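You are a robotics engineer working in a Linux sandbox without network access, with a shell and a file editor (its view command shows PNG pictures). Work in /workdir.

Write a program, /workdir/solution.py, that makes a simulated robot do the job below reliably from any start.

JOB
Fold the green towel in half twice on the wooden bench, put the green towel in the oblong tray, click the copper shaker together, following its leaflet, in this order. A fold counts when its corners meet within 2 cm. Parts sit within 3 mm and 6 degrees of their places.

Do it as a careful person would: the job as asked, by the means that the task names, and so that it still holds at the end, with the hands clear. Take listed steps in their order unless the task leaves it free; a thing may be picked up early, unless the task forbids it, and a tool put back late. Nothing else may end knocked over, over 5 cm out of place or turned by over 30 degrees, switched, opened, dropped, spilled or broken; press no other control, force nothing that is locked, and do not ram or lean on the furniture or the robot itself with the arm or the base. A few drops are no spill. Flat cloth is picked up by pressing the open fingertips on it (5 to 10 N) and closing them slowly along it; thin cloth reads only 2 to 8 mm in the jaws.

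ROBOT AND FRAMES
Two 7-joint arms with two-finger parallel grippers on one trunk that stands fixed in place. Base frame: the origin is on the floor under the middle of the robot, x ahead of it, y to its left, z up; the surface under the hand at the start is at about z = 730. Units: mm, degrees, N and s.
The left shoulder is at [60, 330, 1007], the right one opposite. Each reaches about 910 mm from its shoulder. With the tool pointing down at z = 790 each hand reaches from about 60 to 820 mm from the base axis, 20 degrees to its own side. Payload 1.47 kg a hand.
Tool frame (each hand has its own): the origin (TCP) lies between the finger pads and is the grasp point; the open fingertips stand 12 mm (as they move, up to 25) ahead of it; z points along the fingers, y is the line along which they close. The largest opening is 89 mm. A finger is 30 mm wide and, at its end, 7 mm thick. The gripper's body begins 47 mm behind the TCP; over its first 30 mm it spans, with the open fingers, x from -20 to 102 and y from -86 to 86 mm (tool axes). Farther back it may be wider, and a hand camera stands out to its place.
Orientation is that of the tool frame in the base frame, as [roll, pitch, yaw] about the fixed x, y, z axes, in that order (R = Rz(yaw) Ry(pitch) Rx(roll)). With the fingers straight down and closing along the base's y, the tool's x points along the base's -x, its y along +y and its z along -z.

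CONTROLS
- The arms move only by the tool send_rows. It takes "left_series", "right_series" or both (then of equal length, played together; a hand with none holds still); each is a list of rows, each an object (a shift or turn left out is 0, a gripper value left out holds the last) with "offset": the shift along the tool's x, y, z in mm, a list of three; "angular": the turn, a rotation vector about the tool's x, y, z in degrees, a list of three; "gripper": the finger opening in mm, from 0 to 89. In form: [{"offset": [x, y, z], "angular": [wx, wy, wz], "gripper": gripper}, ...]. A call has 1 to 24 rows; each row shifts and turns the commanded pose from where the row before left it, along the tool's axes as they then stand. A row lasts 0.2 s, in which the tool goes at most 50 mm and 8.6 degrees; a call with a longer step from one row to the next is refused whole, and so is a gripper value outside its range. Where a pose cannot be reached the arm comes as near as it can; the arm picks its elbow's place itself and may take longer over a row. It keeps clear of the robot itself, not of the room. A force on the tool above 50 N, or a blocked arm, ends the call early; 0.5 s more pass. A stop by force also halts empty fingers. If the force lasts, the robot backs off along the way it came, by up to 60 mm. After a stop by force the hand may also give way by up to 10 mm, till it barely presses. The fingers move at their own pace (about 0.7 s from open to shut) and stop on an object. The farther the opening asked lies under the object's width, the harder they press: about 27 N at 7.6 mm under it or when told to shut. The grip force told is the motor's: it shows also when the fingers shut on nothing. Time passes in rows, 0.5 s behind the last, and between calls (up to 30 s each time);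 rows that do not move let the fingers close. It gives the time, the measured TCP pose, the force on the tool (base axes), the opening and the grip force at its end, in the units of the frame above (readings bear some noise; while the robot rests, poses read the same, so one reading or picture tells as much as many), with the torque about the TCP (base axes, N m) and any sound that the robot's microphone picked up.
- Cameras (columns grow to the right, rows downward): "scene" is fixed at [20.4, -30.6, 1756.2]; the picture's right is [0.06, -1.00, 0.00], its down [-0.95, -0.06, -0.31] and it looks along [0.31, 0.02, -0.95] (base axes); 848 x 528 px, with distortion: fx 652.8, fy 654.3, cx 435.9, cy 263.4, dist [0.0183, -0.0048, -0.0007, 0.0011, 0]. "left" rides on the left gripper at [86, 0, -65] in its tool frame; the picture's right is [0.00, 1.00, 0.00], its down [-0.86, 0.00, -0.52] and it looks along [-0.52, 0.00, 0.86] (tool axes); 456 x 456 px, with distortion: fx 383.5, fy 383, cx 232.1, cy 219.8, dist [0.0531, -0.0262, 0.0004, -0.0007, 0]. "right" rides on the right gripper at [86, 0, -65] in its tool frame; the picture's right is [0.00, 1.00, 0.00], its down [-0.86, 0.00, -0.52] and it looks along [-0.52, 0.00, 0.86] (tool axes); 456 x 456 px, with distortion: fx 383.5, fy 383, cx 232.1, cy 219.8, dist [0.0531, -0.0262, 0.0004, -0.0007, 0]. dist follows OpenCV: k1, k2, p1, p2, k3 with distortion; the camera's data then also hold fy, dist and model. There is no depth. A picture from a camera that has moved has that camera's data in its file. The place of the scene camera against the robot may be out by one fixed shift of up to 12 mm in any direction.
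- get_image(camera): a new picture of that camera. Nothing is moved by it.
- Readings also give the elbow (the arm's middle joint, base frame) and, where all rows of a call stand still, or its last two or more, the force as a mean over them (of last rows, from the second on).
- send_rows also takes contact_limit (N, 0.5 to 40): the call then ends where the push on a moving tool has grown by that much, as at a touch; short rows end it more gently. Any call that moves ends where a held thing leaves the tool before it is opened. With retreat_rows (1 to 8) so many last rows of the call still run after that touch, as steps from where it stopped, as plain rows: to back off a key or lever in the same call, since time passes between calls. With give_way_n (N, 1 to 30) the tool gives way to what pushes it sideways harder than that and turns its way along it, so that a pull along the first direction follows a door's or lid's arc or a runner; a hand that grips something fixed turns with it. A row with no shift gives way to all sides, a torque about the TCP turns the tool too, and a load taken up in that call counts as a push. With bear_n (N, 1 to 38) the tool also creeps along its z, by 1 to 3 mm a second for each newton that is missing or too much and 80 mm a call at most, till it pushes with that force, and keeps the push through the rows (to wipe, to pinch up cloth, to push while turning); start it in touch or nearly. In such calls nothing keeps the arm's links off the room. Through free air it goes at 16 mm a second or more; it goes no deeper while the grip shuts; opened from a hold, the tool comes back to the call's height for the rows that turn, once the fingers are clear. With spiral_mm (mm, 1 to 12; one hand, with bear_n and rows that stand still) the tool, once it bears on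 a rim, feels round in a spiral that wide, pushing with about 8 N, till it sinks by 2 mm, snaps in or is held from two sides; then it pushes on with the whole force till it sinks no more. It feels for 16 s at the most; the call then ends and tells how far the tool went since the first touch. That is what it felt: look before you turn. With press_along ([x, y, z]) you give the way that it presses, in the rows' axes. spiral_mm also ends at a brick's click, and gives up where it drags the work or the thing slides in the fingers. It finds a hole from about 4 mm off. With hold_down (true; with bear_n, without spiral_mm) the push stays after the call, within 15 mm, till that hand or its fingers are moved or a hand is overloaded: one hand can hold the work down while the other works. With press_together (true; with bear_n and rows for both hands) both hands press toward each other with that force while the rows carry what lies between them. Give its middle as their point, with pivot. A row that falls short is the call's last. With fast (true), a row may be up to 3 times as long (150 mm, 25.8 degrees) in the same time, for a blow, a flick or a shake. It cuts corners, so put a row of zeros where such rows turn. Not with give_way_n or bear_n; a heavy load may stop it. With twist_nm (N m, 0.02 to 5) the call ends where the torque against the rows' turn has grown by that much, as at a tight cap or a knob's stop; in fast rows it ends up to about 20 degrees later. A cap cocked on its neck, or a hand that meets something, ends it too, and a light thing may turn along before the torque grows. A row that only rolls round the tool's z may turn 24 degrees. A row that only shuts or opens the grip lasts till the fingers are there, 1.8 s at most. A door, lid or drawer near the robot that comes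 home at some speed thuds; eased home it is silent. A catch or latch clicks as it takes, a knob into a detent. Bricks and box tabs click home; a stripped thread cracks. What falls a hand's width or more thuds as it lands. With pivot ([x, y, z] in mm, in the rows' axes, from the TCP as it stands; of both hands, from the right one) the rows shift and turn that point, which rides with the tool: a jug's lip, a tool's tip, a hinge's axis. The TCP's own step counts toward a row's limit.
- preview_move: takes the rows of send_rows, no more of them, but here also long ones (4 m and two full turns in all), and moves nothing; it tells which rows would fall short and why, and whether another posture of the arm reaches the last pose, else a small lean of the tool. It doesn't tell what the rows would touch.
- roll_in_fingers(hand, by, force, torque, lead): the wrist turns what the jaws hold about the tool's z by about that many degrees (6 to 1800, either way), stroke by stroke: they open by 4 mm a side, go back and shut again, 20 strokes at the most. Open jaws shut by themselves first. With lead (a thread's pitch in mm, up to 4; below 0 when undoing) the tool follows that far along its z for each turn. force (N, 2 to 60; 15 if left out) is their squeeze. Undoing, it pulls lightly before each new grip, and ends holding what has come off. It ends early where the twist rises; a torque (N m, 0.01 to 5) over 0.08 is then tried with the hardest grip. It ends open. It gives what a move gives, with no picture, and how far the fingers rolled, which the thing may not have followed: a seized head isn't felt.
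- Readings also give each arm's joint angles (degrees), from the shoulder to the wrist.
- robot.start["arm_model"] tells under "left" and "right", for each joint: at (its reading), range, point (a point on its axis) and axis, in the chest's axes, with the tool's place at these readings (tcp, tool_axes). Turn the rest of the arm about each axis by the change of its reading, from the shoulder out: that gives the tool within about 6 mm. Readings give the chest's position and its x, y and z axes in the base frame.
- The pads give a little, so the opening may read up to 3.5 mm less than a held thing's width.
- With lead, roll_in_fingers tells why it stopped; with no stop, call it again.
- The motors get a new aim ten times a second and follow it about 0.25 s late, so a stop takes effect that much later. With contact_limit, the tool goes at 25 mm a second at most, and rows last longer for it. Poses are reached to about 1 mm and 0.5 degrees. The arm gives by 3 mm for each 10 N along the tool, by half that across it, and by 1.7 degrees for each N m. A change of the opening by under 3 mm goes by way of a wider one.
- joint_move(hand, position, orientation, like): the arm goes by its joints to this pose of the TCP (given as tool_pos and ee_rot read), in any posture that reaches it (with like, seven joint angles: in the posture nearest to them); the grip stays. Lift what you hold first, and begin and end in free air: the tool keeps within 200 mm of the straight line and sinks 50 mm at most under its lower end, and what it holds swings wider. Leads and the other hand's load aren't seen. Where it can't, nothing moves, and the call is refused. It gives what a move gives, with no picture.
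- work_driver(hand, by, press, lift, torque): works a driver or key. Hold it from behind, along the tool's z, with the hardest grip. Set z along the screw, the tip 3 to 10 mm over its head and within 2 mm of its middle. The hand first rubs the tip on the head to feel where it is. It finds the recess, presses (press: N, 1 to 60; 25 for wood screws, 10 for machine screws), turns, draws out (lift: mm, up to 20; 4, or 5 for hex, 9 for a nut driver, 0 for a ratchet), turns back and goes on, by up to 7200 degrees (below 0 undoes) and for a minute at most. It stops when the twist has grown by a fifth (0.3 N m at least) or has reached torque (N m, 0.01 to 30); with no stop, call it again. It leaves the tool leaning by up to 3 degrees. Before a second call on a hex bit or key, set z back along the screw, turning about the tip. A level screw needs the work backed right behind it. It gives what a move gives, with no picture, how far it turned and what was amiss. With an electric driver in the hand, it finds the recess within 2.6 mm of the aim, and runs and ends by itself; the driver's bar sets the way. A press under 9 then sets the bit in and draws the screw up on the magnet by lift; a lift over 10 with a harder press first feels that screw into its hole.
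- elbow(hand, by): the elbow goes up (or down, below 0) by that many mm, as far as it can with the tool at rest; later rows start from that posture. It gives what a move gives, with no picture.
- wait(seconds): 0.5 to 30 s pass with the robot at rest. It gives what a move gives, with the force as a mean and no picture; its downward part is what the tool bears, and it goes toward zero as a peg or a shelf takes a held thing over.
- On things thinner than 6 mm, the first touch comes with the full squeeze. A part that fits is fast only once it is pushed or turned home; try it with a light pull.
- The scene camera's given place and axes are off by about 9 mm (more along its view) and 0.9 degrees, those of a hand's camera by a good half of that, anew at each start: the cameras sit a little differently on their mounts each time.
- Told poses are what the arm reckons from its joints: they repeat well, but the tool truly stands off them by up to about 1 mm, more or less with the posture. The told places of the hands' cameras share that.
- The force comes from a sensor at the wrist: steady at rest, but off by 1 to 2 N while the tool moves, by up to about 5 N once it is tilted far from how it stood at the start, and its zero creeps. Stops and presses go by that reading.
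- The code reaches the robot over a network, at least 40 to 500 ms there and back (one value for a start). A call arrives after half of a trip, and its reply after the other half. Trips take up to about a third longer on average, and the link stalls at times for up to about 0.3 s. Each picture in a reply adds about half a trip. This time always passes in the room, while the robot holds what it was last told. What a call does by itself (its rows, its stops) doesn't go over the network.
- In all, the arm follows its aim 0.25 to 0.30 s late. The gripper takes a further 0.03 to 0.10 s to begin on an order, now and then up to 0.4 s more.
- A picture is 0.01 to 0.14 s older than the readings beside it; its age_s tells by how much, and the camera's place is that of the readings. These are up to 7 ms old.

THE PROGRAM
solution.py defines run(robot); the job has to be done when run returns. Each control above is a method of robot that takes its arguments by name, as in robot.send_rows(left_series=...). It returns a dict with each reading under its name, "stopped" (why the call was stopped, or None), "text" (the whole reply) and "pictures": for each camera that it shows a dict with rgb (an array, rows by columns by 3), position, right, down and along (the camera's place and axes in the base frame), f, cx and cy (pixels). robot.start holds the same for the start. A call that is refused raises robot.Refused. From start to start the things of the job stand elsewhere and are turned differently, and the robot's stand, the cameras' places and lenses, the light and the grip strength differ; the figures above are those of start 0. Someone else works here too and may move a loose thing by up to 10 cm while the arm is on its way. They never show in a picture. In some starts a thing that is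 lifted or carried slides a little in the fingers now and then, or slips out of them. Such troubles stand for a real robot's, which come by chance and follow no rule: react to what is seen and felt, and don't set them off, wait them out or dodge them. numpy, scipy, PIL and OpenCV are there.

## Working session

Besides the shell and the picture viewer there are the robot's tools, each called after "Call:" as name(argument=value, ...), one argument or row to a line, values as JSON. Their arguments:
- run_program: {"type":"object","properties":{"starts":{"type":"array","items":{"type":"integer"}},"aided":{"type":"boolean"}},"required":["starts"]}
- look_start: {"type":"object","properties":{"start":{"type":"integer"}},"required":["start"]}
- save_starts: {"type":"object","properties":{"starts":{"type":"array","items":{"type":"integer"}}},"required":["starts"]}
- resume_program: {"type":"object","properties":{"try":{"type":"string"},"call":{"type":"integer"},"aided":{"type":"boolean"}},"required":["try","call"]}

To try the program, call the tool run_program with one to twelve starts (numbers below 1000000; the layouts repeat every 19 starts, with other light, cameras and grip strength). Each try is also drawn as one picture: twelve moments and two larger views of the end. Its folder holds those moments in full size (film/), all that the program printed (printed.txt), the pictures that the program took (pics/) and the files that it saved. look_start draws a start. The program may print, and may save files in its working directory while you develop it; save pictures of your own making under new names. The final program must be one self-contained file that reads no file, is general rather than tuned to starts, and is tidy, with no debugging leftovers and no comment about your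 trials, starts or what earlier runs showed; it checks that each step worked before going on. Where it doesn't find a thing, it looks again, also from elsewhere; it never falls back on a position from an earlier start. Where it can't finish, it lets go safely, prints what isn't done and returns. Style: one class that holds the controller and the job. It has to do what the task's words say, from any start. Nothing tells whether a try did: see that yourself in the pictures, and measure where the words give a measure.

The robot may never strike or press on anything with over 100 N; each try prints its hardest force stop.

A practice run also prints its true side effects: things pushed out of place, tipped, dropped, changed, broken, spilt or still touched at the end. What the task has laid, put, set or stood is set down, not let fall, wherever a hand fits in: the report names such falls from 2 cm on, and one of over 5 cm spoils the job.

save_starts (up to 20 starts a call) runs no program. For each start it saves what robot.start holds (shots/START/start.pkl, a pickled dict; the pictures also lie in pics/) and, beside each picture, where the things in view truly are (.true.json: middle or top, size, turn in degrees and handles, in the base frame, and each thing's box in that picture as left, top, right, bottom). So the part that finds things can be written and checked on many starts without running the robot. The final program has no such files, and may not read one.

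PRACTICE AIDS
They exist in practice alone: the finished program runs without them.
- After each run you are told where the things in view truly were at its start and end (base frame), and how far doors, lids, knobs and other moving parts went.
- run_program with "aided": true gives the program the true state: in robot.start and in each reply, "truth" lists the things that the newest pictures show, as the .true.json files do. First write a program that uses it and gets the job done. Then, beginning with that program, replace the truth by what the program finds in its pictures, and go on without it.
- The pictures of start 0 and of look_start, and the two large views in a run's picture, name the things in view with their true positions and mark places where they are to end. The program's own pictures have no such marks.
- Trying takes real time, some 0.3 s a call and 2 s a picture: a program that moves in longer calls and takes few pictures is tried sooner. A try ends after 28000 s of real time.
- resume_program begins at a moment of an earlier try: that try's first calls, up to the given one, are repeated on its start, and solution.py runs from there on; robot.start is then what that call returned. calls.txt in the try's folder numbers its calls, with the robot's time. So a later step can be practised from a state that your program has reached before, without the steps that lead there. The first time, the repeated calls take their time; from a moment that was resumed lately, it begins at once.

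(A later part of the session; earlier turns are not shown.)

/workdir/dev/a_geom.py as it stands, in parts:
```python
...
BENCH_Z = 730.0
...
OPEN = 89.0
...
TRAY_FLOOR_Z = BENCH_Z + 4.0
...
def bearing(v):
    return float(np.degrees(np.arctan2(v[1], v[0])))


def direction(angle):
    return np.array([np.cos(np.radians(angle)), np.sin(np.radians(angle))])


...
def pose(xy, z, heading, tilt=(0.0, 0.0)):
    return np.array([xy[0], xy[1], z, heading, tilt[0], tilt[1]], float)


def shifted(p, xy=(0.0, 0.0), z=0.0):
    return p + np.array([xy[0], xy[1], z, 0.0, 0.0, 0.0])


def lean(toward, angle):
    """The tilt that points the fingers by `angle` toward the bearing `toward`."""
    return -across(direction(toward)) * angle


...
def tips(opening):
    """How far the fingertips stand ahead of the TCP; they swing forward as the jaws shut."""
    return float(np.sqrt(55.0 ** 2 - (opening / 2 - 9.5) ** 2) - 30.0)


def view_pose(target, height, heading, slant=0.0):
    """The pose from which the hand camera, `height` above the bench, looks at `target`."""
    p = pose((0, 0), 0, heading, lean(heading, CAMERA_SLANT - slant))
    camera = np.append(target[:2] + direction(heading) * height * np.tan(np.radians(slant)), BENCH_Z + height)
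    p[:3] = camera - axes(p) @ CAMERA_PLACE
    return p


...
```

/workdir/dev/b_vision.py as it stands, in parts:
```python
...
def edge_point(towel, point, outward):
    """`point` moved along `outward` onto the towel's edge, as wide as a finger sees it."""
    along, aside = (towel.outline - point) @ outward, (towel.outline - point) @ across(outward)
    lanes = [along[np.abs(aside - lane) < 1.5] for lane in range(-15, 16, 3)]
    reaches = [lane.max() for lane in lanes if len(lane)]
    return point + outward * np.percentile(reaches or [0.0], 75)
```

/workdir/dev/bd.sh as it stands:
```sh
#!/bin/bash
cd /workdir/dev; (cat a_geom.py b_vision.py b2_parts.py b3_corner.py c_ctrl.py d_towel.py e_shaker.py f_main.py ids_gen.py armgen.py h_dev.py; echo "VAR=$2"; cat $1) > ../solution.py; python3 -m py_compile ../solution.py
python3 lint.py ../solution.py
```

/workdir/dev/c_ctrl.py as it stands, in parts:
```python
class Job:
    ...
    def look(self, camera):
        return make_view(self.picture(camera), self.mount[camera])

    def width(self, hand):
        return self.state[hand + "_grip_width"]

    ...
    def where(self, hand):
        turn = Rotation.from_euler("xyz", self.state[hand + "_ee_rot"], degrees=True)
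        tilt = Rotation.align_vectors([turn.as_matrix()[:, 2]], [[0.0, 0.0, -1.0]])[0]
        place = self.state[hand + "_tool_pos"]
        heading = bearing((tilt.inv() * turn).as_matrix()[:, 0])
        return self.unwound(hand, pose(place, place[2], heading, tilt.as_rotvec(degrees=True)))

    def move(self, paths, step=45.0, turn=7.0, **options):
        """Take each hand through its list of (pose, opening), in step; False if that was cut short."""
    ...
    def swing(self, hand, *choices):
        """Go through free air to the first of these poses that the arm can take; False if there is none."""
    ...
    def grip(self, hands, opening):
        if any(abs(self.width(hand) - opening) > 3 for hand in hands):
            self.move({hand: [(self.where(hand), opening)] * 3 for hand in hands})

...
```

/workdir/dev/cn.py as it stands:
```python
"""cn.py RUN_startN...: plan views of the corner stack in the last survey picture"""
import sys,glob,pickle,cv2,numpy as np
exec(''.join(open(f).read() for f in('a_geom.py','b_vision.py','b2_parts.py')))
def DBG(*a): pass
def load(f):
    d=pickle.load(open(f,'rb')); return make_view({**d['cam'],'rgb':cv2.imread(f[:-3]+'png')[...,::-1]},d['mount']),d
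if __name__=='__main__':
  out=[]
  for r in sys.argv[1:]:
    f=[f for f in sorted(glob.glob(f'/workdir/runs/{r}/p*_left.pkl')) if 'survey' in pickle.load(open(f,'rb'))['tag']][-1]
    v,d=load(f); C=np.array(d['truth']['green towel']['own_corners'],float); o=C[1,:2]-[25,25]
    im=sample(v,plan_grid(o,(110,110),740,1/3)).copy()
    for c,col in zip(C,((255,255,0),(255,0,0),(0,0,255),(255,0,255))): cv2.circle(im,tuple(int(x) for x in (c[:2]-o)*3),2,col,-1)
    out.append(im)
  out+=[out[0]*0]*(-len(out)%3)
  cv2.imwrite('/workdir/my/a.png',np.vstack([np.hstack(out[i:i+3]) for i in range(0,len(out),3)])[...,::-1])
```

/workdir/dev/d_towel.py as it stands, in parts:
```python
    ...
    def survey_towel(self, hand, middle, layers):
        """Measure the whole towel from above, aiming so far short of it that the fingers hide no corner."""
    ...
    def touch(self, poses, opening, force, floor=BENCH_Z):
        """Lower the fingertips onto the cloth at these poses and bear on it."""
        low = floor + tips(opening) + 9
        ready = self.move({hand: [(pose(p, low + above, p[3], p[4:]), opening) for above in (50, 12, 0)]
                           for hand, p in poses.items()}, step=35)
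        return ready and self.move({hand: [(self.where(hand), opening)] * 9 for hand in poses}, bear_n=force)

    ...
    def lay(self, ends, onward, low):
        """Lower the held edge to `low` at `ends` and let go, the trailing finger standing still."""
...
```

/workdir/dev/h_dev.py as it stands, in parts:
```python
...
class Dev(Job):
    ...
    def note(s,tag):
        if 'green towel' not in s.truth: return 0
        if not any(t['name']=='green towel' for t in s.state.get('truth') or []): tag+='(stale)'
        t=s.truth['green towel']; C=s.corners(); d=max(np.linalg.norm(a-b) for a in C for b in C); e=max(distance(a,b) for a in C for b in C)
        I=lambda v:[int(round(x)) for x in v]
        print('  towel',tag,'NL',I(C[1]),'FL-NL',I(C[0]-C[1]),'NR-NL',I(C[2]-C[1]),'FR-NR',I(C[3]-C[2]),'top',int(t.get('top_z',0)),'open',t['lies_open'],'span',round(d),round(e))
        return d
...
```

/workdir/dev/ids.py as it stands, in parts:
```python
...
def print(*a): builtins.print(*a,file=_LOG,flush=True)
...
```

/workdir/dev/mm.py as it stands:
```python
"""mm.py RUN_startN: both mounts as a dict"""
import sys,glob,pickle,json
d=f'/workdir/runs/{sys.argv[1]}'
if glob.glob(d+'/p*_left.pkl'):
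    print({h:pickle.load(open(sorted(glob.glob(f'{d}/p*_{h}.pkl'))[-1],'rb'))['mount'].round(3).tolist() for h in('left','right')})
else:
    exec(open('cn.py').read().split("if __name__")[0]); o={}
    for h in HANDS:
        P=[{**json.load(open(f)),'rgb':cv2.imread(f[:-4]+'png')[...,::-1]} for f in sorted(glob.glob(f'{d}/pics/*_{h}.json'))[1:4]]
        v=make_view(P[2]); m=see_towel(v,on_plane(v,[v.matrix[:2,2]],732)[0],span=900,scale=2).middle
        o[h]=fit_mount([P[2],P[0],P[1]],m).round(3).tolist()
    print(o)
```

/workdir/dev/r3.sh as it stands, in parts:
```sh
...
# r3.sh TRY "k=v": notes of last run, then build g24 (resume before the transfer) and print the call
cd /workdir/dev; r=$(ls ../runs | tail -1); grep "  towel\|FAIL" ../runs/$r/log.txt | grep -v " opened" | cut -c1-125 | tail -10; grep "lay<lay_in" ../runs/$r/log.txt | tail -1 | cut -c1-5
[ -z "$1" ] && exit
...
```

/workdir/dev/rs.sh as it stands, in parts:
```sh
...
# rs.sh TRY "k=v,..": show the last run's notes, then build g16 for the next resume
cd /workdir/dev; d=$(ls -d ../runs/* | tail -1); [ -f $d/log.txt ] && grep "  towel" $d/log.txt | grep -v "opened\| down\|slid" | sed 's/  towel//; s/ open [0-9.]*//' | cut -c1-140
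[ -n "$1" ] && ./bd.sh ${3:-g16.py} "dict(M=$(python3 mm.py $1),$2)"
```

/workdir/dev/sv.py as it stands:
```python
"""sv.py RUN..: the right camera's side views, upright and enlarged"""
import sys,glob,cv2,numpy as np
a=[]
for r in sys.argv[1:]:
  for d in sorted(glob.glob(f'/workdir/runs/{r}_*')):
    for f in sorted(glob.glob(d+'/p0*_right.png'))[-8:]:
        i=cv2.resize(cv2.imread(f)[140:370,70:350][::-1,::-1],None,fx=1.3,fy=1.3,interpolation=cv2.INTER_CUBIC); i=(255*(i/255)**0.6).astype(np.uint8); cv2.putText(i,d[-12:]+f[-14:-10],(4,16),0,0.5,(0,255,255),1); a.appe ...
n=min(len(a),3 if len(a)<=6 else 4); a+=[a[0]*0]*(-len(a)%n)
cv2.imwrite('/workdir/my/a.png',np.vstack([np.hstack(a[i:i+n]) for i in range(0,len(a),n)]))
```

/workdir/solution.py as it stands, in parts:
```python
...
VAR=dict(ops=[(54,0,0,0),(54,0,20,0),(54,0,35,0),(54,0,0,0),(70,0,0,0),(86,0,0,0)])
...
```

Call:
resume_program(
  try="113_start142",
  call=99,
  aided=true,
)

```text
start 142: the program ran to its end; ended at 214 s after 16 calls; force stops 0; side effects: sk towel is still touched; picture: runs/117_start142/film.png
truly, at the start (base frame, mm): green towel middle [534.0, 84.0, 731.0], its own corners [[697.0, 295.0, 731.0], [397.0, 305.0, 731.0], [378.0, -117.0, 731.0], [678.0, -127.0, 732.0]], 100% lying open; wooden bench top [649.0, -201.0, 730.0], turned 90.0 degrees; tray top [559.0, 409.0, 734.0], turned -90.0 degrees; shaker boot middle [574.0, -214.0, 739.0], turned 88.0 degrees; shaker tin middle [545.0, -310.0, 774.0], turned -145.0 degrees; strainer middle [430.0, -239.0, 737.0], turned 93.0 degrees; shaker dome middle [692.0, -240.0, 751.0], turned 143.0 degrees; shaker cap middle [414.0, -318.0, 739.0], turned 138.0 degrees; blue box inner wall middle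 [528.0, -401.0, 731.0], turned to 0.0 degrees (shut 90.0, open 0.0); blue box right front ear middle [413.0, -454.0, 731.0], turned to -0.0 degrees (shut 90.0, open 0.0); blue box wall top middle [528.0, -428.0, 731.0], turned to -0.0 degrees (shut 90.0, open 0.0); blue box front wall middle [528.0, -455.0, 731.0], turned to -0.0 degrees (shut 90.0, open 0.0)
truly, at the end (base frame, mm): green towel middle [558.0, 116.0, 776.0], its own corners [[465.0, 64.0, 733.0], [467.0, 69.0, 731.0], [468.0, 102.0, 737.0], [465.0, 95.0, 733.0]], 18% lying open; wooden bench top [649.0, -201.0, 730.0], turned 90.0 degrees; tray top [559.0, 409.0, 734.0], turned -90.0 degrees; shaker boot middle [574.0, -214.0, 739.0], turned 88.0 degrees; shaker tin middle [545.0, -310.0, 774.0], turned -145.0 degrees; strainer middle [430.0, -239.0, 737.0], turned 93.0 degrees; shaker dome middle [692.0, -240.0, 751.0], turned 143.0 degrees; shaker cap middle [414.0, -318.0, 739.0], turned 138.0 degrees; oblong tray middle [559.0, 409.0, 740.0], turned -90.0 degrees; shaker leaflet middle [851.0, -105.0, 863.0], turned -90.0 degrees
truly, parts that move: blue box inner wall turns from 90 (shut) to 0 (open) degrees: 0 at the start, 0 to 0 on the way, 0 at the end; blue box right front ear turns from 90 (shut) to 0 (open) degrees: -0 at the start, -0 to -0 on the way, -0 at the end; blue box wall top turns from 90 (shut) to 0 (open) degrees: -0 at the start, -0 to -0 on the way, -0 at the end; blue box front wall turns from 90 (shut) to 0 (open) degrees: -0 at the start, -0 to -0 on the way, -0 at the end; blue box right side turns from 90 (shut) to 0 (open) degrees: 0 at the start, 0 to 0 on the way, 0 at the end; blue box right back ear turns from 90 (shut) to 0 (open) degrees: 0 at the start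, 0 to 0 on the way, 0 at the end
```

```bash
cd /workdir/dev; grep "  towel" ../runs/117_*/log.txt | cut -c1-120; python3 sv.py 117
```

```text
  towel lifted NL [461, 44, 731] FL-NL [-2, -5, 2] NR-NL [5, 8, 5] FR-NR [-4, -7, -1] top 809 open 0.21 span 15 15
  towel h54 y0 p0 r0 NL [462, 46, 731] FL-NL [-3, -5, 2] NR-NL [4, 10, 5] FR-NR [-4, -8, -1] top 814 open 0.2 span 17 17
  towel h54 y0 p20 r0 NL [458, 44, 731] FL-NL [-2, -5, 2] NR-NL [0, 16, 6] FR-NR [-3, -7, -3] top 826 open 0.2 span 21 2
  towel h54 y0 p35 r0 NL [453, 42, 731] FL-NL [-3, -5, 2] NR-NL [-3, 28, 13] FR-NR [-4, -6, -8] top 838 open 0.2 span 35
  towel h54 y0 p0 r0 NL [458, 54, 731] FL-NL [-4, -4, 2] NR-NL [3, 37, 5] FR-NR [-5, -10, -1] top 815 open 0.2 span 42 4
  towel h70 y0 p0 r0 NL [462, 60, 731] FL-NL [-4, -4, 2] NR-NL [3, 35, 4] FR-NR [-5, -9, -1] top 831 open 0.19 span 40 4
  towel h86 y0 p0 r0 NL [467, 69, 731] FL-NL [-2, -5, 2] NR-NL [1, 33, 6] FR-NR [-3, -8, -4] top 847 open 0.18 span 38 3
```

View /workdir/my/a.png

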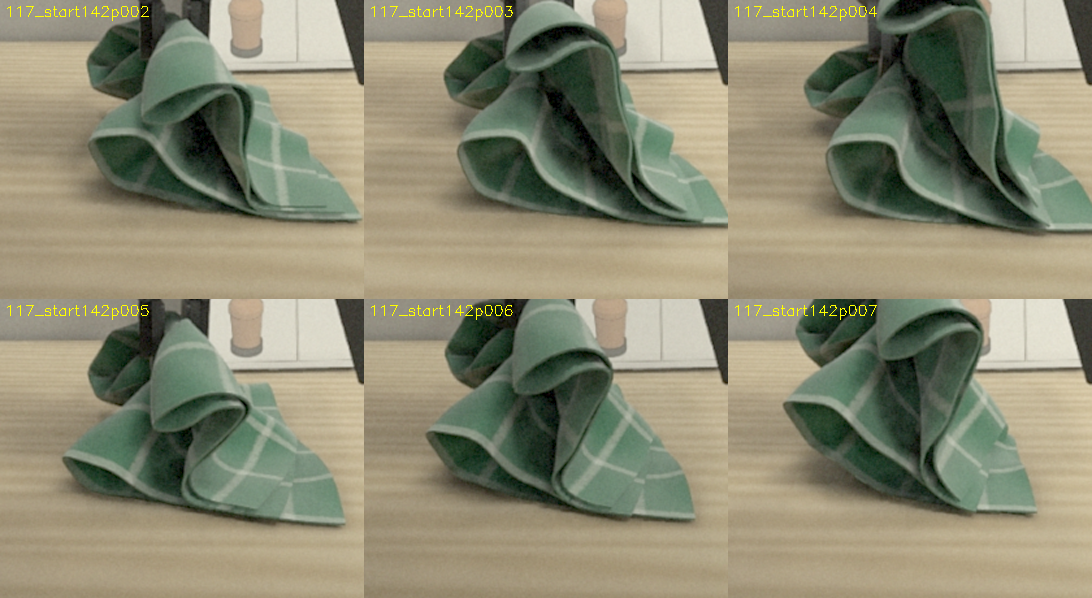

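```bash
cd /workdir/dev; cat > g28.py <<'E'
def run(robot):
    s=Dev(robot); V=s.V=VAR; s.look('scene'); s.note('lifted'); p=s.where('left'); print('  towel w',s.width('left'),p.round())
    left=direction(p[3]-3+90); tm=np.array(V['tray'],float); rim=p[:2]+left*((tm-p[:2])@left-101.5)
    for y,h,yaw in V['path']:
        s.move({'left':[(pose(rim+y*left,BENCH_Z+h+tips(0),p[3]+yaw),0.0)]},step=10); s.note(f'y{y} h{h}')
    s.lay({'left':rim+127*left},left,TRAY_FLOOR_Z+17); s.note('END')
E
cat > r4.sh <<'E'
#!/bin/bash
# r4.sh TRY path: notes of the last run, then build g28 (resume from the lifted state)
cd /workdir/dev; r=$(ls ../runs | tail -1); grep "  towel\|FAIL" ../runs/$r/log.txt | grep -v " opened\| down" | cut -c9-125 | sed 's/top.*open//' | tail -10
[ -z "$1" ] && exit
[ -f ../runs/$1/log.txt ] && grep -B1 "towel lifted w" ../runs/$1/log.txt | grep "^#" | tail -1 | awk '{print "CALL", substr($1,2)}'
n=$(( ${1##*start} % 19 ))
./bd.sh g28.py "dict(tray=$(python3 -c "
T={0:(375,375),1:(541,354),2:(499,364),3:(644,276),4:(427,360),5:(504,366),6:(390,373),7:(474,460),8:(581,280),9:(559,409),10:(433,429),11:(468,415),12:(627,312),13:(557,325),14:(491,415),15:(576,370),16:(550,453),17:(625,328),18:(513,420)}
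print(T[$n])"),path=$2)"
E
chmod +x r4.sh; ./r4.sh 113_start142 "[(-100,54,0),(-45,80,0),(0,80,0),(45,54,0),(97,54,0)]" >/dev/null
```

```text
(no output)
```

Call:
resume_program(
  try="113_start142",
  call=99,
  aided=true,
)

```text
start 142: the program ran to its end; ended at 212 s after 8 calls; force stops 0; side effects: none; picture: runs/118_start142/film.png
truly, at the start (base frame, mm): green towel middle [534.0, 84.0, 731.0], its own corners [[697.0, 295.0, 731.0], [397.0, 305.0, 731.0], [378.0, -117.0, 731.0], [678.0, -127.0, 732.0]], 100% lying open; wooden bench top [649.0, -201.0, 730.0], turned 90.0 degrees; tray top [559.0, 409.0, 734.0], turned -90.0 degrees; shaker boot middle [574.0, -214.0, 739.0], turned 88.0 degrees; shaker tin middle [545.0, -310.0, 774.0], turned -145.0 degrees; strainer middle [430.0, -239.0, 737.0], turned 93.0 degrees; shaker dome middle [692.0, -240.0, 751.0], turned 143.0 degrees; shaker cap middle [414.0, -318.0, 739.0], turned 138.0 degrees; blue box inner wall middle [528.0, -401.0, 731.0], turned to 0.0 degrees (shut 90.0, open 0.0); blue box right front ear middle [413.0, -454.0, 731.0], turned to -0.0 degrees (shut 90.0, open 0.0); blue box wall top middle [528.0, -428.0, 731.0], turned to -0.0 degrees (shut 90.0, open 0.0); blue box front wall middle [528.0, -455.0, 731.0], turned to -0.0 degrees (shut 90.0, open 0.0)
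truly, at the end (base frame, mm): green towel middle [561.0, 395.0, 744.0], its own corners [[462.0, 323.0, 742.0], [480.0, 293.0, 763.0], [464.0, 349.0, 741.0], [463.0, 338.0, 739.0]], 27% lying open; wooden bench top [649.0, -201.0, 730.0], turned 90.0 degrees; tray top [559.0, 409.0, 734.0], turned -90.0 degrees; shaker boot middle [574.0, -214.0, 739.0], turned 88.0 degrees; shaker tin middle [545.0, -310.0, 774.0], turned -145.0 degrees; strainer middle [430.0, -239.0, 737.0], turned 93.0 degrees; shaker dome middle [692.0, -240.0, 751.0], turned 143.0 degrees; shaker cap middle [414.0, -318.0, 739.0], turned 138.0 degrees; oblong tray middle [559.0, 409.0, 740.0], turned -90.0 degrees; green shot cup middle [590.0, 630.0, 758.0], turned 90.0 degrees; yellow shot cup middle [670.0, 630.0, 758.0], turned 90.0 degrees; blue shot cup middle [590.0, 705.0, 758.0], turned 90.0 degrees; red shot cup middle [670.0, 705.0, 758.0], turned 90.0 degrees; blue box right front ear middle [413.0, -454.0, 731.0], turned to -0.0 degrees (shut 90.0, open 0.0); blue box right side middle [413.0, -566.0, 731.0], turned to 0.0 degrees (shut 90.0, open 0.0); blue box front wall middle [528.0, -455.0, 731.0], turned to -0.0 degrees (shut 90.0, open 0.0)
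truly, parts that move: blue box inner wall turns from 90 (shut) to 0 (open) degrees: 0 at the start, 0 to 0 on the way, 0 at the end; blue box right front ear turns from 90 (shut) to 0 (open) degrees: -0 at the start, -0 to -0 on the way, -0 at the end; blue box wall top turns from 90 (shut) to 0 (open) degrees: -0 at the start, -0 to -0 on the way, -0 at the end; blue box front wall turns from 90 (shut) to 0 (open) degrees: -0 at the start, -0 to -0 on the way, -0 at the end; blue box right side turns from 90 (shut) to 0 (open) degrees: 0 at the start, 0 to 0 on the way, 0 at the end; blue box right back ear turns from 90 (shut) to 0 (open) degrees: 0 at the start, 0 to 0 on the way, 0 at the end
```

```bash
cd /workdir/dev; ./r4.sh 104_start104 "[(-100,54,0),(-45,80,0),(0,80,0),(45,54,0),(97,54,0)]"
```

```text
lifted NL [461, 44, 731] FL-NL [-2, -5, 2] NR-NL [5, 8, 5] FR-NR [-4, -7, -1]  0.21 span 15 15
w 11.7 [553. 128. 802.   3.   0.   1.]
y-100 h54 NL [461, 124, 731] FL-NL [-2, -5, 2] NR-NL [5, 12, 5] FR-NR [-4, -8, -1]  0.2 span 19 18
y-45 h80 NL [466, 183, 731] FL-NL [-7, 12, 1] NR-NL [0, 30, 6] FR-NR [-4, -7, -3]  0.18 span 31 30
y0 h80 NL [469, 221, 731] FL-NL [-11, 20, 1] NR-NL [-3, 38, 6] FR-NR [-4, -6, -3]  0.18 span 39 38
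y45 h54 NL [472, 229, 731] FL-NL [-11, 24, 1] NR-NL [-6, 45, 8] FR-NR [-3, -8, -5]  0.22 span 46 45
y97 h54 NL [480, 285, 761] FL-NL [-19, 30, -10] NR-NL [-15, 50, -19] FR-NR [-2, -8, 2]  0.21 span 56 52
END NL [480, 293, 763] FL-NL [-18, 30, -21] NR-NL [-16, 56, -22] FR-NR [-1, -11, -2]  0.27 span 62 58
CALL 11
```

```bash
cd /workdir/dev; cat > g29.py <<'E'
def run(robot):
    s=Dev(robot); V=s.V=VAR; s.mount.update({h:np.array(m) for h,m in V['M'].items()}); s.look('left')
    mid=np.array(s.truth['green towel']['centre'][:2]); t=s.survey_towel('left',mid,4); s.note('before')
    D,F,gap,t0=V['D'],V['F'],V['gap'],V['t0']; out=t.left; hd=bearing(t.ahead); point=edge_point(t,t.middle+V.get('lane',-5)*t.ahead,out)
    s.swing('left',pose(point-40*out,BENCH_Z+170,hd)); W=D+6.0
    tilt=lambda w: max(t0,np.degrees(gap/(max(w,11)+7)))
    def at(w): return pose(point-out*(D-w/2-tips(w)*np.sin(np.radians(tilt(w)))),0,hd,lean(bearing(-out),tilt(w)))
    s.touch({'left':at(W)},W,F); here=s.where('left'); s.note('touch')
    ws=np.append(np.linspace(W,0,int(W/5)+3)[1:],[0,0])
    s.move({'left':[(shifted(here+at(w)-at(W),z=0.8*(tips(max(w,19))-tips(W))),w) for w in ws]},bear_n=F); s.note(f"pinched w{s.width('left')} z{s.where('left')[2]}")
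    p=s.where('left')
    for h in (54,80):
        s.move({'left':[(pose(p,BENCH_Z+h+tips(0),hd+3),0.0)]},step=10); s.note(f"h{h} w{s.width('left')}")
        if h==54:
            s.look('left'); s.grip(['right'],OPEN); q=view_pose(p[:2]+(-60,15),125,180,63); s.swing('right',shifted(q,z=70)); s.move({'right':[(q,None)]}); s.look('right')
E
cat > r5.sh <<'E'
#!/bin/bash
# r5.sh TRY "k=v": notes of the last run, then build g29 (pinch test, resume before the transfer)
cd /workdir/dev; r=$(ls ../runs | tail -1); grep "  towel\|FAIL" ../runs/$r/log.txt | cut -c9-135 | sed 's/FR-NR.*//' | tail -10
[ -z "$1" ] && exit
./bd.sh g29.py "dict(M=$(python3 mm.py $1),$2)"
E
chmod +x r5.sh; for t in 103_start108 103_start105 090_start69 087_start25 069_start47; do echo $t $(grep "\[slide<turn_to\|\[slide<lay_in" ../runs/$t/log.txt | grep " B " | sed -n 2p | cut -c1-6); done; ./r5.sh 103_start104 "D=68,F=10,gap=3,t0=2" >/dev/null
```

```text
103_start108 #92 [s
103_start105 #140 [
090_start69 #104 [
087_start25 #88 [s
069_start47 #90 [s
```

Call:
resume_program(
  try="103_start104",
  call=124,
  aided=true,
)

```text
start 104: the program ran to its end; ended at 265 s after 15 calls; force stops 0; side effects: sk towel is still touched; picture: runs/119_start104/film.png
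truly, at the start (base frame, mm): green towel middle [534.0, 84.0, 731.0], its own corners [[697.0, 295.0, 731.0], [397.0, 305.0, 731.0], [378.0, -117.0, 731.0], [678.0, -127.0, 732.0]], 100% lying open; wooden bench top [649.0, -201.0, 730.0], turned 90.0 degrees; shaker boot middle [574.0, -214.0, 739.0], turned 88.0 degrees; shaker tin middle [545.0, -310.0, 774.0], turned -145.0 degrees; strainer middle [430.0, -239.0, 737.0], turned 93.0 degrees; shaker dome middle [692.0, -240.0, 751.0], turned 143.0 degrees; shaker cap middle [414.0, -318.0, 739.0], turned 138.0 degrees; blue box inner wall middle [528.0, -401.0, 731.0], turned to 0.0 degrees (shut 90.0, open 0.0); blue box wall top middle [528.0, -428.0, 731.0], turned to -0.0 degrees (shut 90.0, open 0.0); blue box front wall middle [528.0, -455.0, 731.0], turned to -0.0 degrees (shut 90.0, open 0.0); brandy middle [712.0, -379.0, 739.0], turned -90.0 degrees; blue box left front ear middle [644.0, -454.0, 731.0], turned to -0.0 degrees (shut 90.0, open 0.0); blue box right front ear middle [413.0, -454.0, 731.0], turned to -0.0 degrees (shut 90.0, open 0.0); curacao middle [712.0, -484.0, 739.0], turned -90.0 degrees; blue box middle [528.0, -566.0, 731.0], turned -180.0 degrees; blue box left side middle [644.0, -566.0, 731.0], turned to 0.0 degrees (shut 90.0, open 0.0)
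truly, at the end (base frame, mm): green towel middle [564.0, 122.0, 778.0], its own corners [[464.0, 81.0, 732.0], [466.0, 68.0, 731.0], [477.0, 74.0, 734.0], [463.0, 82.0, 737.0]], 17% lying open; wooden bench top [649.0, -201.0, 730.0], turned 90.0 degrees; shaker boot middle [574.0, -214.0, 739.0], turned 88.0 degrees; shaker tin middle [545.0, -310.0, 774.0], turned -145.0 degrees; strainer middle [430.0, -239.0, 737.0], turned 93.0 degrees; shaker dome middle [692.0, -240.0, 751.0], turned 143.0 degrees; shaker cap middle [414.0, -318.0, 739.0], turned 138.0 degrees; oblong tray middle [559.0, 409.0, 740.0], turned -90.0 degrees; shaker leaflet middle [851.0, -105.0, 863.0], turned -90.0 degrees
truly, parts that move: blue box inner wall turns from 90 (shut) to 0 (open) degrees: 0 at the start, 0 to 0 on the way, 0 at the end; blue box wall top turns from 90 (shut) to 0 (open) degrees: -0 at the start, -0 to -0 on the way, -0 at the end; blue box front wall turns from 90 (shut) to 0 (open) degrees: -0 at the start, -0 to -0 on the way, -0 at the end; blue box left front ear turns from 90 (shut) to 0 (open) degrees: -0 at the start, -0 to -0 on the way, -0 at the end; blue box right front ear turns from 90 (shut) to 0 (open) degrees: -0 at the start, -0 to -0 on the way, -0 at the end; blue box left side turns from 90 (shut) to 0 (open) degrees: 0 at the start, 0 to 0 on the way, 0 at the end; blue box right side turns from 90 (shut) to 0 (open) degrees: 0 at the start, 0 to 0 on the way, 0 at the end; blue box right back ear turns from 90 (shut) to 0 (open) degrees: 0 at the start, 0 to 0 on the way, 0 at the end
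```

```bash
cd /workdir/dev; ./r5.sh 103_start104 "D=68,F=18,gap=0,t0=2"
```

```text
before NL [458, 51, 731] FL-NL [-1, -3, 2] NR-NL [12, -5, 6] 
touch NL [459, 51, 731] FL-NL [-1, -3, 2] NR-NL [12, -6, 6] 
pinched w10.4 z756.3 NL [463, 48, 731] FL-NL [-2, -4, 2] NR-NL [11, -8, 9] 
h54 w9.6 NL [465, 48, 731] FL-NL [-2, 0, 2] NR-NL [12, -3, 5] 
h80 w9.6 NL [466, 68, 731] FL-NL [-2, 13, 1] NR-NL [11, 7, 3] 
```

Call:
resume_program(
  try="103_start104",
  call=124,
  aided=true,
)

```text
start 104: the program ran to its end; ended at 265 s after 15 calls; force stops 0; side effects: sk towel is still touched; picture: runs/120_start104/film.png
truly, at the start (base frame, mm): green towel middle [534.0, 84.0, 731.0], its own corners [[697.0, 295.0, 731.0], [397.0, 305.0, 731.0], [378.0, -117.0, 731.0], [678.0, -127.0, 732.0]], 100% lying open; wooden bench top [649.0, -201.0, 730.0], turned 90.0 degrees; shaker boot middle [574.0, -214.0, 739.0], turned 88.0 degrees; shaker tin middle [545.0, -310.0, 774.0], turned -145.0 degrees; strainer middle [430.0, -239.0, 737.0], turned 93.0 degrees; shaker dome middle [692.0, -240.0, 751.0], turned 143.0 degrees; shaker cap middle [414.0, -318.0, 739.0], turned 138.0 degrees; blue box inner wall middle [528.0, -401.0, 731.0], turned to 0.0 degrees (shut 90.0, open 0.0); blue box wall top middle [528.0, -428.0, 731.0], turned to -0.0 degrees (shut 90.0, open 0.0); blue box front wall middle [528.0, -455.0, 731.0], turned to -0.0 degrees (shut 90.0, open 0.0); brandy middle [712.0, -379.0, 739.0], turned -90.0 degrees; blue box left front ear middle [644.0, -454.0, 731.0], turned to -0.0 degrees (shut 90.0, open 0.0); blue box right front ear middle [413.0, -454.0, 731.0], turned to -0.0 degrees (shut 90.0, open 0.0); curacao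 middle [712.0, -484.0, 739.0], turned -90.0 degrees; blue box middle [528.0, -566.0, 731.0], turned -180.0 degrees; blue box left side middle [644.0, -566.0, 731.0], turned to 0.0 degrees (shut 90.0, open 0.0)
truly, at the end (base frame, mm): green towel middle [566.0, 123.0, 783.0], its own corners [[466.0, 88.0, 733.0], [467.0, 88.0, 731.0], [478.0, 80.0, 733.0], [464.0, 86.0, 733.0]], 14% lying open; wooden bench top [649.0, -201.0, 730.0], turned 90.0 degrees; shaker boot middle [574.0, -214.0, 739.0], turned 88.0 degrees; shaker tin middle [545.0, -310.0, 774.0], turned -145.0 degrees; strainer middle [430.0, -239.0, 737.0], turned 93.0 degrees; shaker dome middle [692.0, -240.0, 751.0], turned 143.0 degrees; shaker cap middle [414.0, -318.0, 739.0], turned 138.0 degrees; oblong tray middle [559.0, 409.0, 740.0], turned -90.0 degrees; shaker leaflet middle [851.0, -105.0, 863.0], turned -90.0 degrees
truly, parts that move: blue box inner wall turns from 90 (shut) to 0 (open) degrees: 0 at the start, 0 to 0 on the way, 0 at the end; blue box wall top turns from 90 (shut) to 0 (open) degrees: -0 at the start, -0 to -0 on the way, -0 at the end; blue box front wall turns from 90 (shut) to 0 (open) degrees: -0 at the start, -0 to -0 on the way, -0 at the end; blue box left front ear turns from 90 (shut) to 0 (open) degrees: -0 at the start, -0 to -0 on the way, -0 at the end; blue box right front ear turns from 90 (shut) to 0 (open) degrees: -0 at the start, -0 to -0 on the way, -0 at the end; blue box left side turns from 90 (shut) to 0 (open) degrees: 0 at the start, 0 to 0 on the way, 0 at the end; blue box right side turns from 90 (shut) to 0 (open) degrees: 0 at the start, 0 to 0 on the way, 0 at the end; blue box right back ear turns from 90 (shut) to 0 (open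) degrees: 0 at the start, 0 to 0 on the way, 0 at the end
```

```bash
cd /workdir/dev; ./r5.sh 103_start104 "D=78,F=10,gap=0,t0=2"
```

```text
before NL [458, 51, 731] FL-NL [-1, -3, 2] NR-NL [12, -5, 6] 
touch NL [461, 51, 731] FL-NL [-2, -3, 2] NR-NL [11, -5, 6] 
pinched w6.4 z757.2 NL [467, 47, 731] FL-NL [-2, -3, 2] NR-NL [12, -8, 8] 
h54 w4.0 NL [463, 50, 731] FL-NL [-1, -1, 2] NR-NL [11, -5, 5] 
h80 w4.0 NL [467, 88, 731] FL-NL [-1, -1, 2] NR-NL [11, -8, 2] 
```

Call:
resume_program(
  try="103_start104",
  call=124,
  aided=true,
)

```text
start 104: the program ran to its end; ended at 265 s after 15 calls; force stops 0; side effects: sk towel is still touched; picture: runs/121_start104/film.png
truly, at the start (base frame, mm): green towel middle [534.0, 84.0, 731.0], its own corners [[697.0, 295.0, 731.0], [397.0, 305.0, 731.0], [378.0, -117.0, 731.0], [678.0, -127.0, 732.0]], 100% lying open; wooden bench top [649.0, -201.0, 730.0], turned 90.0 degrees; shaker boot middle [574.0, -214.0, 739.0], turned 88.0 degrees; shaker tin middle [545.0, -310.0, 774.0], turned -145.0 degrees; strainer middle [430.0, -239.0, 737.0], turned 93.0 degrees; shaker dome middle [692.0, -240.0, 751.0], turned 143.0 degrees; shaker cap middle [414.0, -318.0, 739.0], turned 138.0 degrees; blue box inner wall middle [528.0, -401.0, 731.0], turned to 0.0 degrees (shut 90.0, open 0.0); blue box wall top middle [528.0, -428.0, 731.0], turned to -0.0 degrees (shut 90.0, open 0.0); blue box front wall middle [528.0, -455.0, 731.0], turned to -0.0 degrees (shut 90.0, open 0.0); brandy middle [712.0, -379.0, 739.0], turned -90.0 degrees; blue box left front ear middle [644.0, -454.0, 731.0], turned to -0.0 degrees (shut 90.0, open 0.0); blue box right front ear middle [413.0, -454.0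, 731.0], turned to -0.0 degrees (shut 90.0, open 0.0); curacao middle [712.0, -484.0, 739.0], turned -90.0 degrees; blue box middle [528.0, -566.0, 731.0], turned -180.0 degrees; blue box left side middle [644.0, -566.0, 731.0], turned to 0.0 degrees (shut 90.0, open 0.0)
truly, at the end (base frame, mm): green towel middle [563.0, 114.0, 790.0], its own corners [[465.0, 96.0, 733.0], [462.0, 92.0, 731.0], [482.0, 86.0, 732.0], [466.0, 94.0, 733.0]], 14% lying open; wooden bench top [649.0, -201.0, 730.0], turned 90.0 degrees; shaker boot middle [574.0, -214.0, 739.0], turned 88.0 degrees; shaker tin middle [545.0, -310.0, 774.0], turned -145.0 degrees; strainer middle [430.0, -239.0, 737.0], turned 93.0 degrees; shaker dome middle [692.0, -240.0, 751.0], turned 143.0 degrees; shaker cap middle [414.0, -318.0, 739.0], turned 138.0 degrees; oblong tray middle [559.0, 409.0, 740.0], turned -90.0 degrees; shaker leaflet middle [851.0, -105.0, 863.0], turned -90.0 degrees
truly, parts that move: blue box inner wall turns from 90 (shut) to 0 (open) degrees: 0 at the start, 0 to 0 on the way, 0 at the end; blue box wall top turns from 90 (shut) to 0 (open) degrees: -0 at the start, -0 to -0 on the way, -0 at the end; blue box front wall turns from 90 (shut) to 0 (open) degrees: -0 at the start, -0 to -0 on the way, -0 at the end; blue box left front ear turns from 90 (shut) to 0 (open) degrees: -0 at the start, -0 to -0 on the way, -0 at the end; blue box right front ear turns from 90 (shut) to 0 (open) degrees: -0 at the start, -0 to -0 on the way, -0 at the end; blue box left side turns from 90 (shut) to 0 (open) degrees: 0 at the start, 0 to 0 on the way, 0 at the end; blue box right side turns from 90 (shut) to 0 (open) degrees: 0 at the start, 0 to 0 on the way, 0 at the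 end; blue box right back ear turns from 90 (shut) to 0 (open) degrees: 0 at the start, 0 to 0 on the way, 0 at the end
```

```bash
cd /workdir/dev; ./r5.sh; python3 sv.py 119 120 121
```

```text
before NL [458, 51, 731] FL-NL [-1, -3, 2] NR-NL [12, -5, 6] 
touch NL [458, 51, 731] FL-NL [-1, -3, 2] NR-NL [12, -5, 6] 
pinched w14.8 z757.4 NL [463, 46, 731] FL-NL [-2, -3, 2] NR-NL [11, -7, 6] 
h54 w14.4 NL [459, 57, 731] FL-NL [-1, -1, 2] NR-NL [12, -6, 5] 
h80 w14.4 NL [462, 92, 731] FL-NL [3, 4, 2] NR-NL [20, -5, 1] 
```

View /workdir/my/a.png

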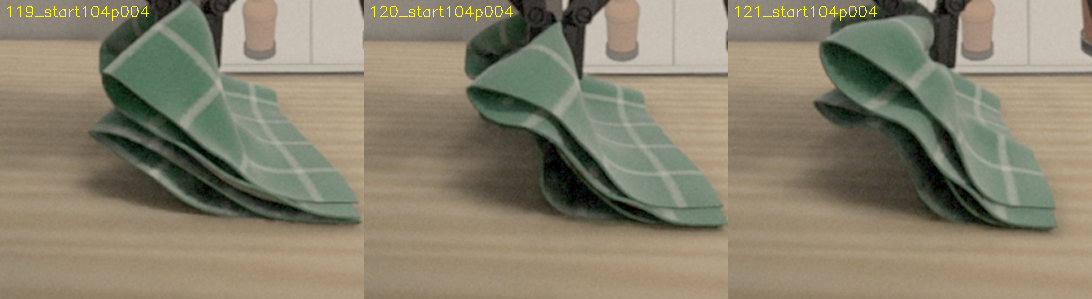

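```bash
cd /workdir/dev; cat m1.py ids.py; cut -c1-300 ids_gen.py; ls ../shots | sort -n | tr '\n' ' '
```

```text
def run(robot):
    s=Dev(robot); s.V={**VAR.get('all',{}),**VAR.get(s.k,{})}; print(s.k,s.V)
    try: s.do(); print('ALL OK')
    except (RuntimeError,robot.Refused) as e: print('FAIL',e)
    s.stand_clear()
import pickle,glob,os
d={}
for f in glob.glob('/workdir/shots/*/start.pkl'):
    s=pickle.load(open(f,'rb')); d[tuple(int(round(v)) for v in s['pictures']['scene']['position'])]=int(f.split('/')[-2])
print('IDS =',d)
print('''def start_id(robot):
    return IDS.get(tuple(int(round(v)) for v in robot.start['pictures']['scene']['position']),-1) if 'scene' in robot.start['pictures'] else -1
import builtins
_LOG=open('log.txt','w')
def print(*a): builtins.print(*a,file=_LOG,flush=True)
''')
IDS = {(316, 80, 1794): 3, (155, 156, 1791): 23, (125, -32, 1781): 33, (220, -137, 1774): 8, (185, -74, 1766): 5, (162, 56, 1791): 17, (261, 83, 1812): 35, (124, 267, 2124): 26, (269, -76, 1793): 27, (245, 5, 1809): 21, (319, -14, 1789): 9, (202, 36, 1802): 2, (159, 191, 1809): 11, (19, -99, 1796): 
def start_id(robot):
    return IDS.get(tuple(int(round(v)) for v in robot.start['pictures']['scene']['position']),-1) if 'scene' in robot.start['pictures'] else -1
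import builtins
_LOG=open('log.txt','w')
def print(*a): builtins.print(*a,file=_LOG,flush=True)

0 1 2 3 4 5 6 7 8 9 10 11 12 13 14 15 16 17 18 19 20 21 22 23 24 25 26 27 28 29 30 31 32 33 34 35 36 37 52 
```

```bash
cd /workdir/dev; ls; cat bd.sh; cat m1.py; cat h_dev.py | head -80; wc -l *.py | tail -1
```

```text
a_geom.py
armgen.py
b2_parts.py
b3_corner.py
b3_corner_084.py
b_vision.py
bd.sh
c_ctrl.py
cn.py
core0.py
crop.py
d_towel.py
d_towel_035.py
d_towel_051.py
d_towel_057.py
d_towel_062.py
d_towel_084.py
d_towel_094.py
d_towel_097.py
d_towel_old.py
devmix.py
dr.py
e1.py
e10.py
e2.py
e3.py
e4.py
e5.py
e6.py
e7.py
e8.py
e9.py
e_shaker.py
e_shaker_old.py
ed.py
ev.py
f1.py
f1a.py
f2.py
f2a.npy
f2a.py
f2b.py
f2c.py
f2d.py
f2s.py
f3.py
f3s.py
f4.py
f5.py
f_main.py
final_062.py
final_097.py
final_110.py
final_113.py
flat.b64
g1.py
g10.py
g11.py
g12.py
g13.py
g14.py
g15.py
g16.py
g17.py
g18.py
g19.py
g2.py
g20.py
g21.py
g22.py
g23.py
g24.py
g25.py
g26.py
g27.py
g28.py
g29.py
g3.py
g4.py
g5.py
g6.py
g7.py
g8.py
g9.py
g_run.py
h_dev.py
ids.py
ids_gen.py
last.sh
le.py
lg.py
lg.sh
lib0.py
lint.py
lp.sh
m1.py
mk.sh
mkfinal.py
ml.py
mm.py
mo.py
mock.py
mont.py
obj.py
off.py
pc.py
pp.py
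pv.py
r1.sh
r2.sh
r3.sh
r4.sh
r5.sh
rs.sh
s2.py
sm.sh
sq.py
st.py
sv.py
t1.py
t10.py
t11.py
t12.py
t13.py
t14.py
t15.py
t16.py
t2.py
t3.py
t4.py
t5.py
t6.py
t7.py
t8.py
t9.py
tl.sh
tr.py
tw.sh
vis0.py
ws.sh
x6.py
#!/bin/bash
cd /workdir/dev; (cat a_geom.py b_vision.py b2_parts.py b3_corner.py c_ctrl.py d_towel.py e_shaker.py f_main.py ids_gen.py armgen.py h_dev.py; echo "VAR=$2"; cat $1) > ../solution.py; python3 -m py_compile ../solution.py
python3 lint.py ../solution.py
def run(robot):
    s=Dev(robot); s.V={**VAR.get('all',{}),**VAR.get(s.k,{})}; print(s.k,s.V)
    try: s.do(); print('ALL OK')
    except (RuntimeError,robot.Refused) as e: print('FAIL',e)
    s.stand_clear()

import time, pickle
class Dev(Job):
    npic=0; ncall=0; t0=time.time()
    def __init__(s,robot):
        s.k=start_id(robot)
        if 'arm_model' not in robot.start: robot.start['arm_model']=ARM
        super().__init__(robot); s.truth={}; s.learn(robot.start)
    def learn(s,reply):
        for t in reply.get('truth') or []: s.truth[t['name']]=t
    def tagof(s):
        import sys
        f=sys._getframe(2); n=[]
        while f and len(n)<2:
            if f.f_code.co_name not in('call','move','swing','picture','look','<listcomp>','<dictcomp>'): n.append(f.f_code.co_name)
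            f=f.f_back
        return '<'.join(n)
    def call(s,control,**a):
        tag=s.tagof()
        try: reply=super().call(control,**a)
        except s.robot.Refused as e:
            print('REFUSED',tag,control,str(e)[:300]); raise
        s.learn(reply); s.ncall+=1
        if control=='get_image':
            cam=a['camera']; p=dict(reply['pictures'][cam]); s.npic+=1
            name=f'p{s.npic:03d}_{cam}'
            cv2.imwrite(name+'.png',p.pop('rgb')[...,::-1])
            pickle.dump(dict(cam=p,state={k:v for k,v in s.state.items() if k not in('pictures','truth','arm_model')},truth=dict(s.truth),tag=tag,mount=s.mount[cam]),open(name+'.pkl','wb'))
            print(f'#{s.ncall} PIC',name,tag)
        elif control!='preview_move':
            hs=[h for h in HANDS if h+'_series' in a or a.get('hand')==h]
            L=reply; I=lambda v:[int(round(x)) for x in v]
            print(f"#{s.ncall} [{tag}] {'' if control=='send_rows' else control}{'B' if 'bear_n' in a else ''} t={L['time_s']}",' | '.join(f"{h[0]} {np.round(s.where(h)[:3],1).tolist()} {I(s.where(h)[3:])} F{L[h+'_force']} w{L[h+'_grip_width']} g{L[h+'_grasp_force']} J{I(L[h+'_joint angles'])} M{L[h+'_moment']}" for h in hs))
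            ex=[l for l in L['text'].split('\n') if not l.startswith(("left_","right_","chest","time_s","left joints","right joints"))]
            if ex: print('    !!',' / '.join(ex)[:500])
        return reply
    def corners(s):
        return np.array(s.truth['green towel']['own_corners'],float) if 'green towel' in s.truth else np.zeros((4,3))
    def note(s,tag):
        if 'green towel' not in s.truth: return 0
        if not any(t['name']=='green towel' for t in s.state.get('truth') or []): tag+='(stale)'
        t=s.truth['green towel']; C=s.corners(); d=max(np.linalg.norm(a-b) for a in C for b in C); e=max(distance(a,b) for a in C for b in C)
        I=lambda v:[int(round(x)) for x in v]
        print('  towel',tag,'NL',I(C[1]),'FL-NL',I(C[0]-C[1]),'NR-NL',I(C[2]-C[1]),'FR-NR',I(C[3]-C[2]),'top',int(t.get('top_z',0)),'open',t['lies_open'],'span',round(d),round(e))
        return d
    def pt(s,tag,*ps):
        o=[]
        for p in ps:
            t=s.truth.get(NAMES[p.name])
            if t: o.append(f"{p.name} {[int(x) for x in t['centre'][:2]+t['foot_top_z']]} t{t['tilt']}"+(f" err{(s.places[p.name]-t['centre'][:2]).round(1).tolist()}" if tag[:2] in('si','su') else ''))
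        print('  parts',tag,' | '.join(o))
    V={}; dropped=()
    def bring_part(s,part,top,around,clearing):
        n=s.V.get('tip',{}).get(part.name,0)
        if n:
            if not {part.name,top.name}<=set(s.places): s.find_parts(top,around)
            pts=s.obstacles(top,part); here=s.places[part.name]; out=s.azimuth('right',here); spot=clearing+[0,-70]; az=s.azimuth('right',spot)-85
            g=max((waist_grasp(part,0,here,h,-28) for h in out+np.arange(-120,121,15)),key=lambda p:min(room(p,part.size+18,pts),20)-abs(p[3]-out)/30)
            for i in range(n):
                s.rise(['right']); s.swing('right',pose(g,950,g[3],g[4:])); r=waist_grasp(part,(91,180)[i],spot,az,(63,68)[i])
                if s.pick(part,g,False):
                    s.move({'right':[(p,None) for p in(shifted(g,z=8),pose(g,900,g[3]),pose(r,900,az),shifted(r,z=40))]},step=20); s.lower(shifted(r,z=-15),3,3)
                s.let_go(part); s.pt('INJECT',part); g=waist_grasp(part,91,np.array(s.truth[NAMES[part.name]]['centre'][:2]),az,-21)
            s.places={}
        return super().bring_part(part,top,around,clearing)
    def drop(s,part,way):
        how=s.V.get('drop',{}).get(part.name)
        if how is None or part.name in s.dropped: return way
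        s.dropped+=(part.name,); g=way[0]
        if how==0: pts=[(p,None) for p in way[:2]]+[((way[1]*2+way[2])/3,None),(way[2],89),(way[2],89)]
        else:
            a=pose(g,g[2]+110,g[3],lean(g[3],how)); pts=[(g,None),(pose(g,a[2],g[3]),None),(a,None),(a,89),(a,89)]
        s.move({'right':pts},step=20); s.move({'right':[(s.where('right'),part.size-20)]*6}); s.pt('INJECT',part)
        return [s.where('right')]
    def note_tray(s,t):
        if 'tray' in s.truth: print('  tray err',(t.middle-s.truth['tray']['top'][:2]).round(),round(bearing(t.ahead)-wrap(s.truth['tray']['yaw']+90,180)),s.truth['tray']['top'][:2])
    def bias(s,part): return s.V.get('off',0)*direction(s.k*47+PARTS.index(part)*100)
def DBG(*a): print('   dbg',*[np.round(x,2) if not isinstance(x,str) else x for x in a])
NAMES=dict(boot='shaker boot',tin='shaker tin',strainer='strainer',dome='shaker dome',cap='shaker cap')
FF=0.8; TWIST=0
 11453 total
```

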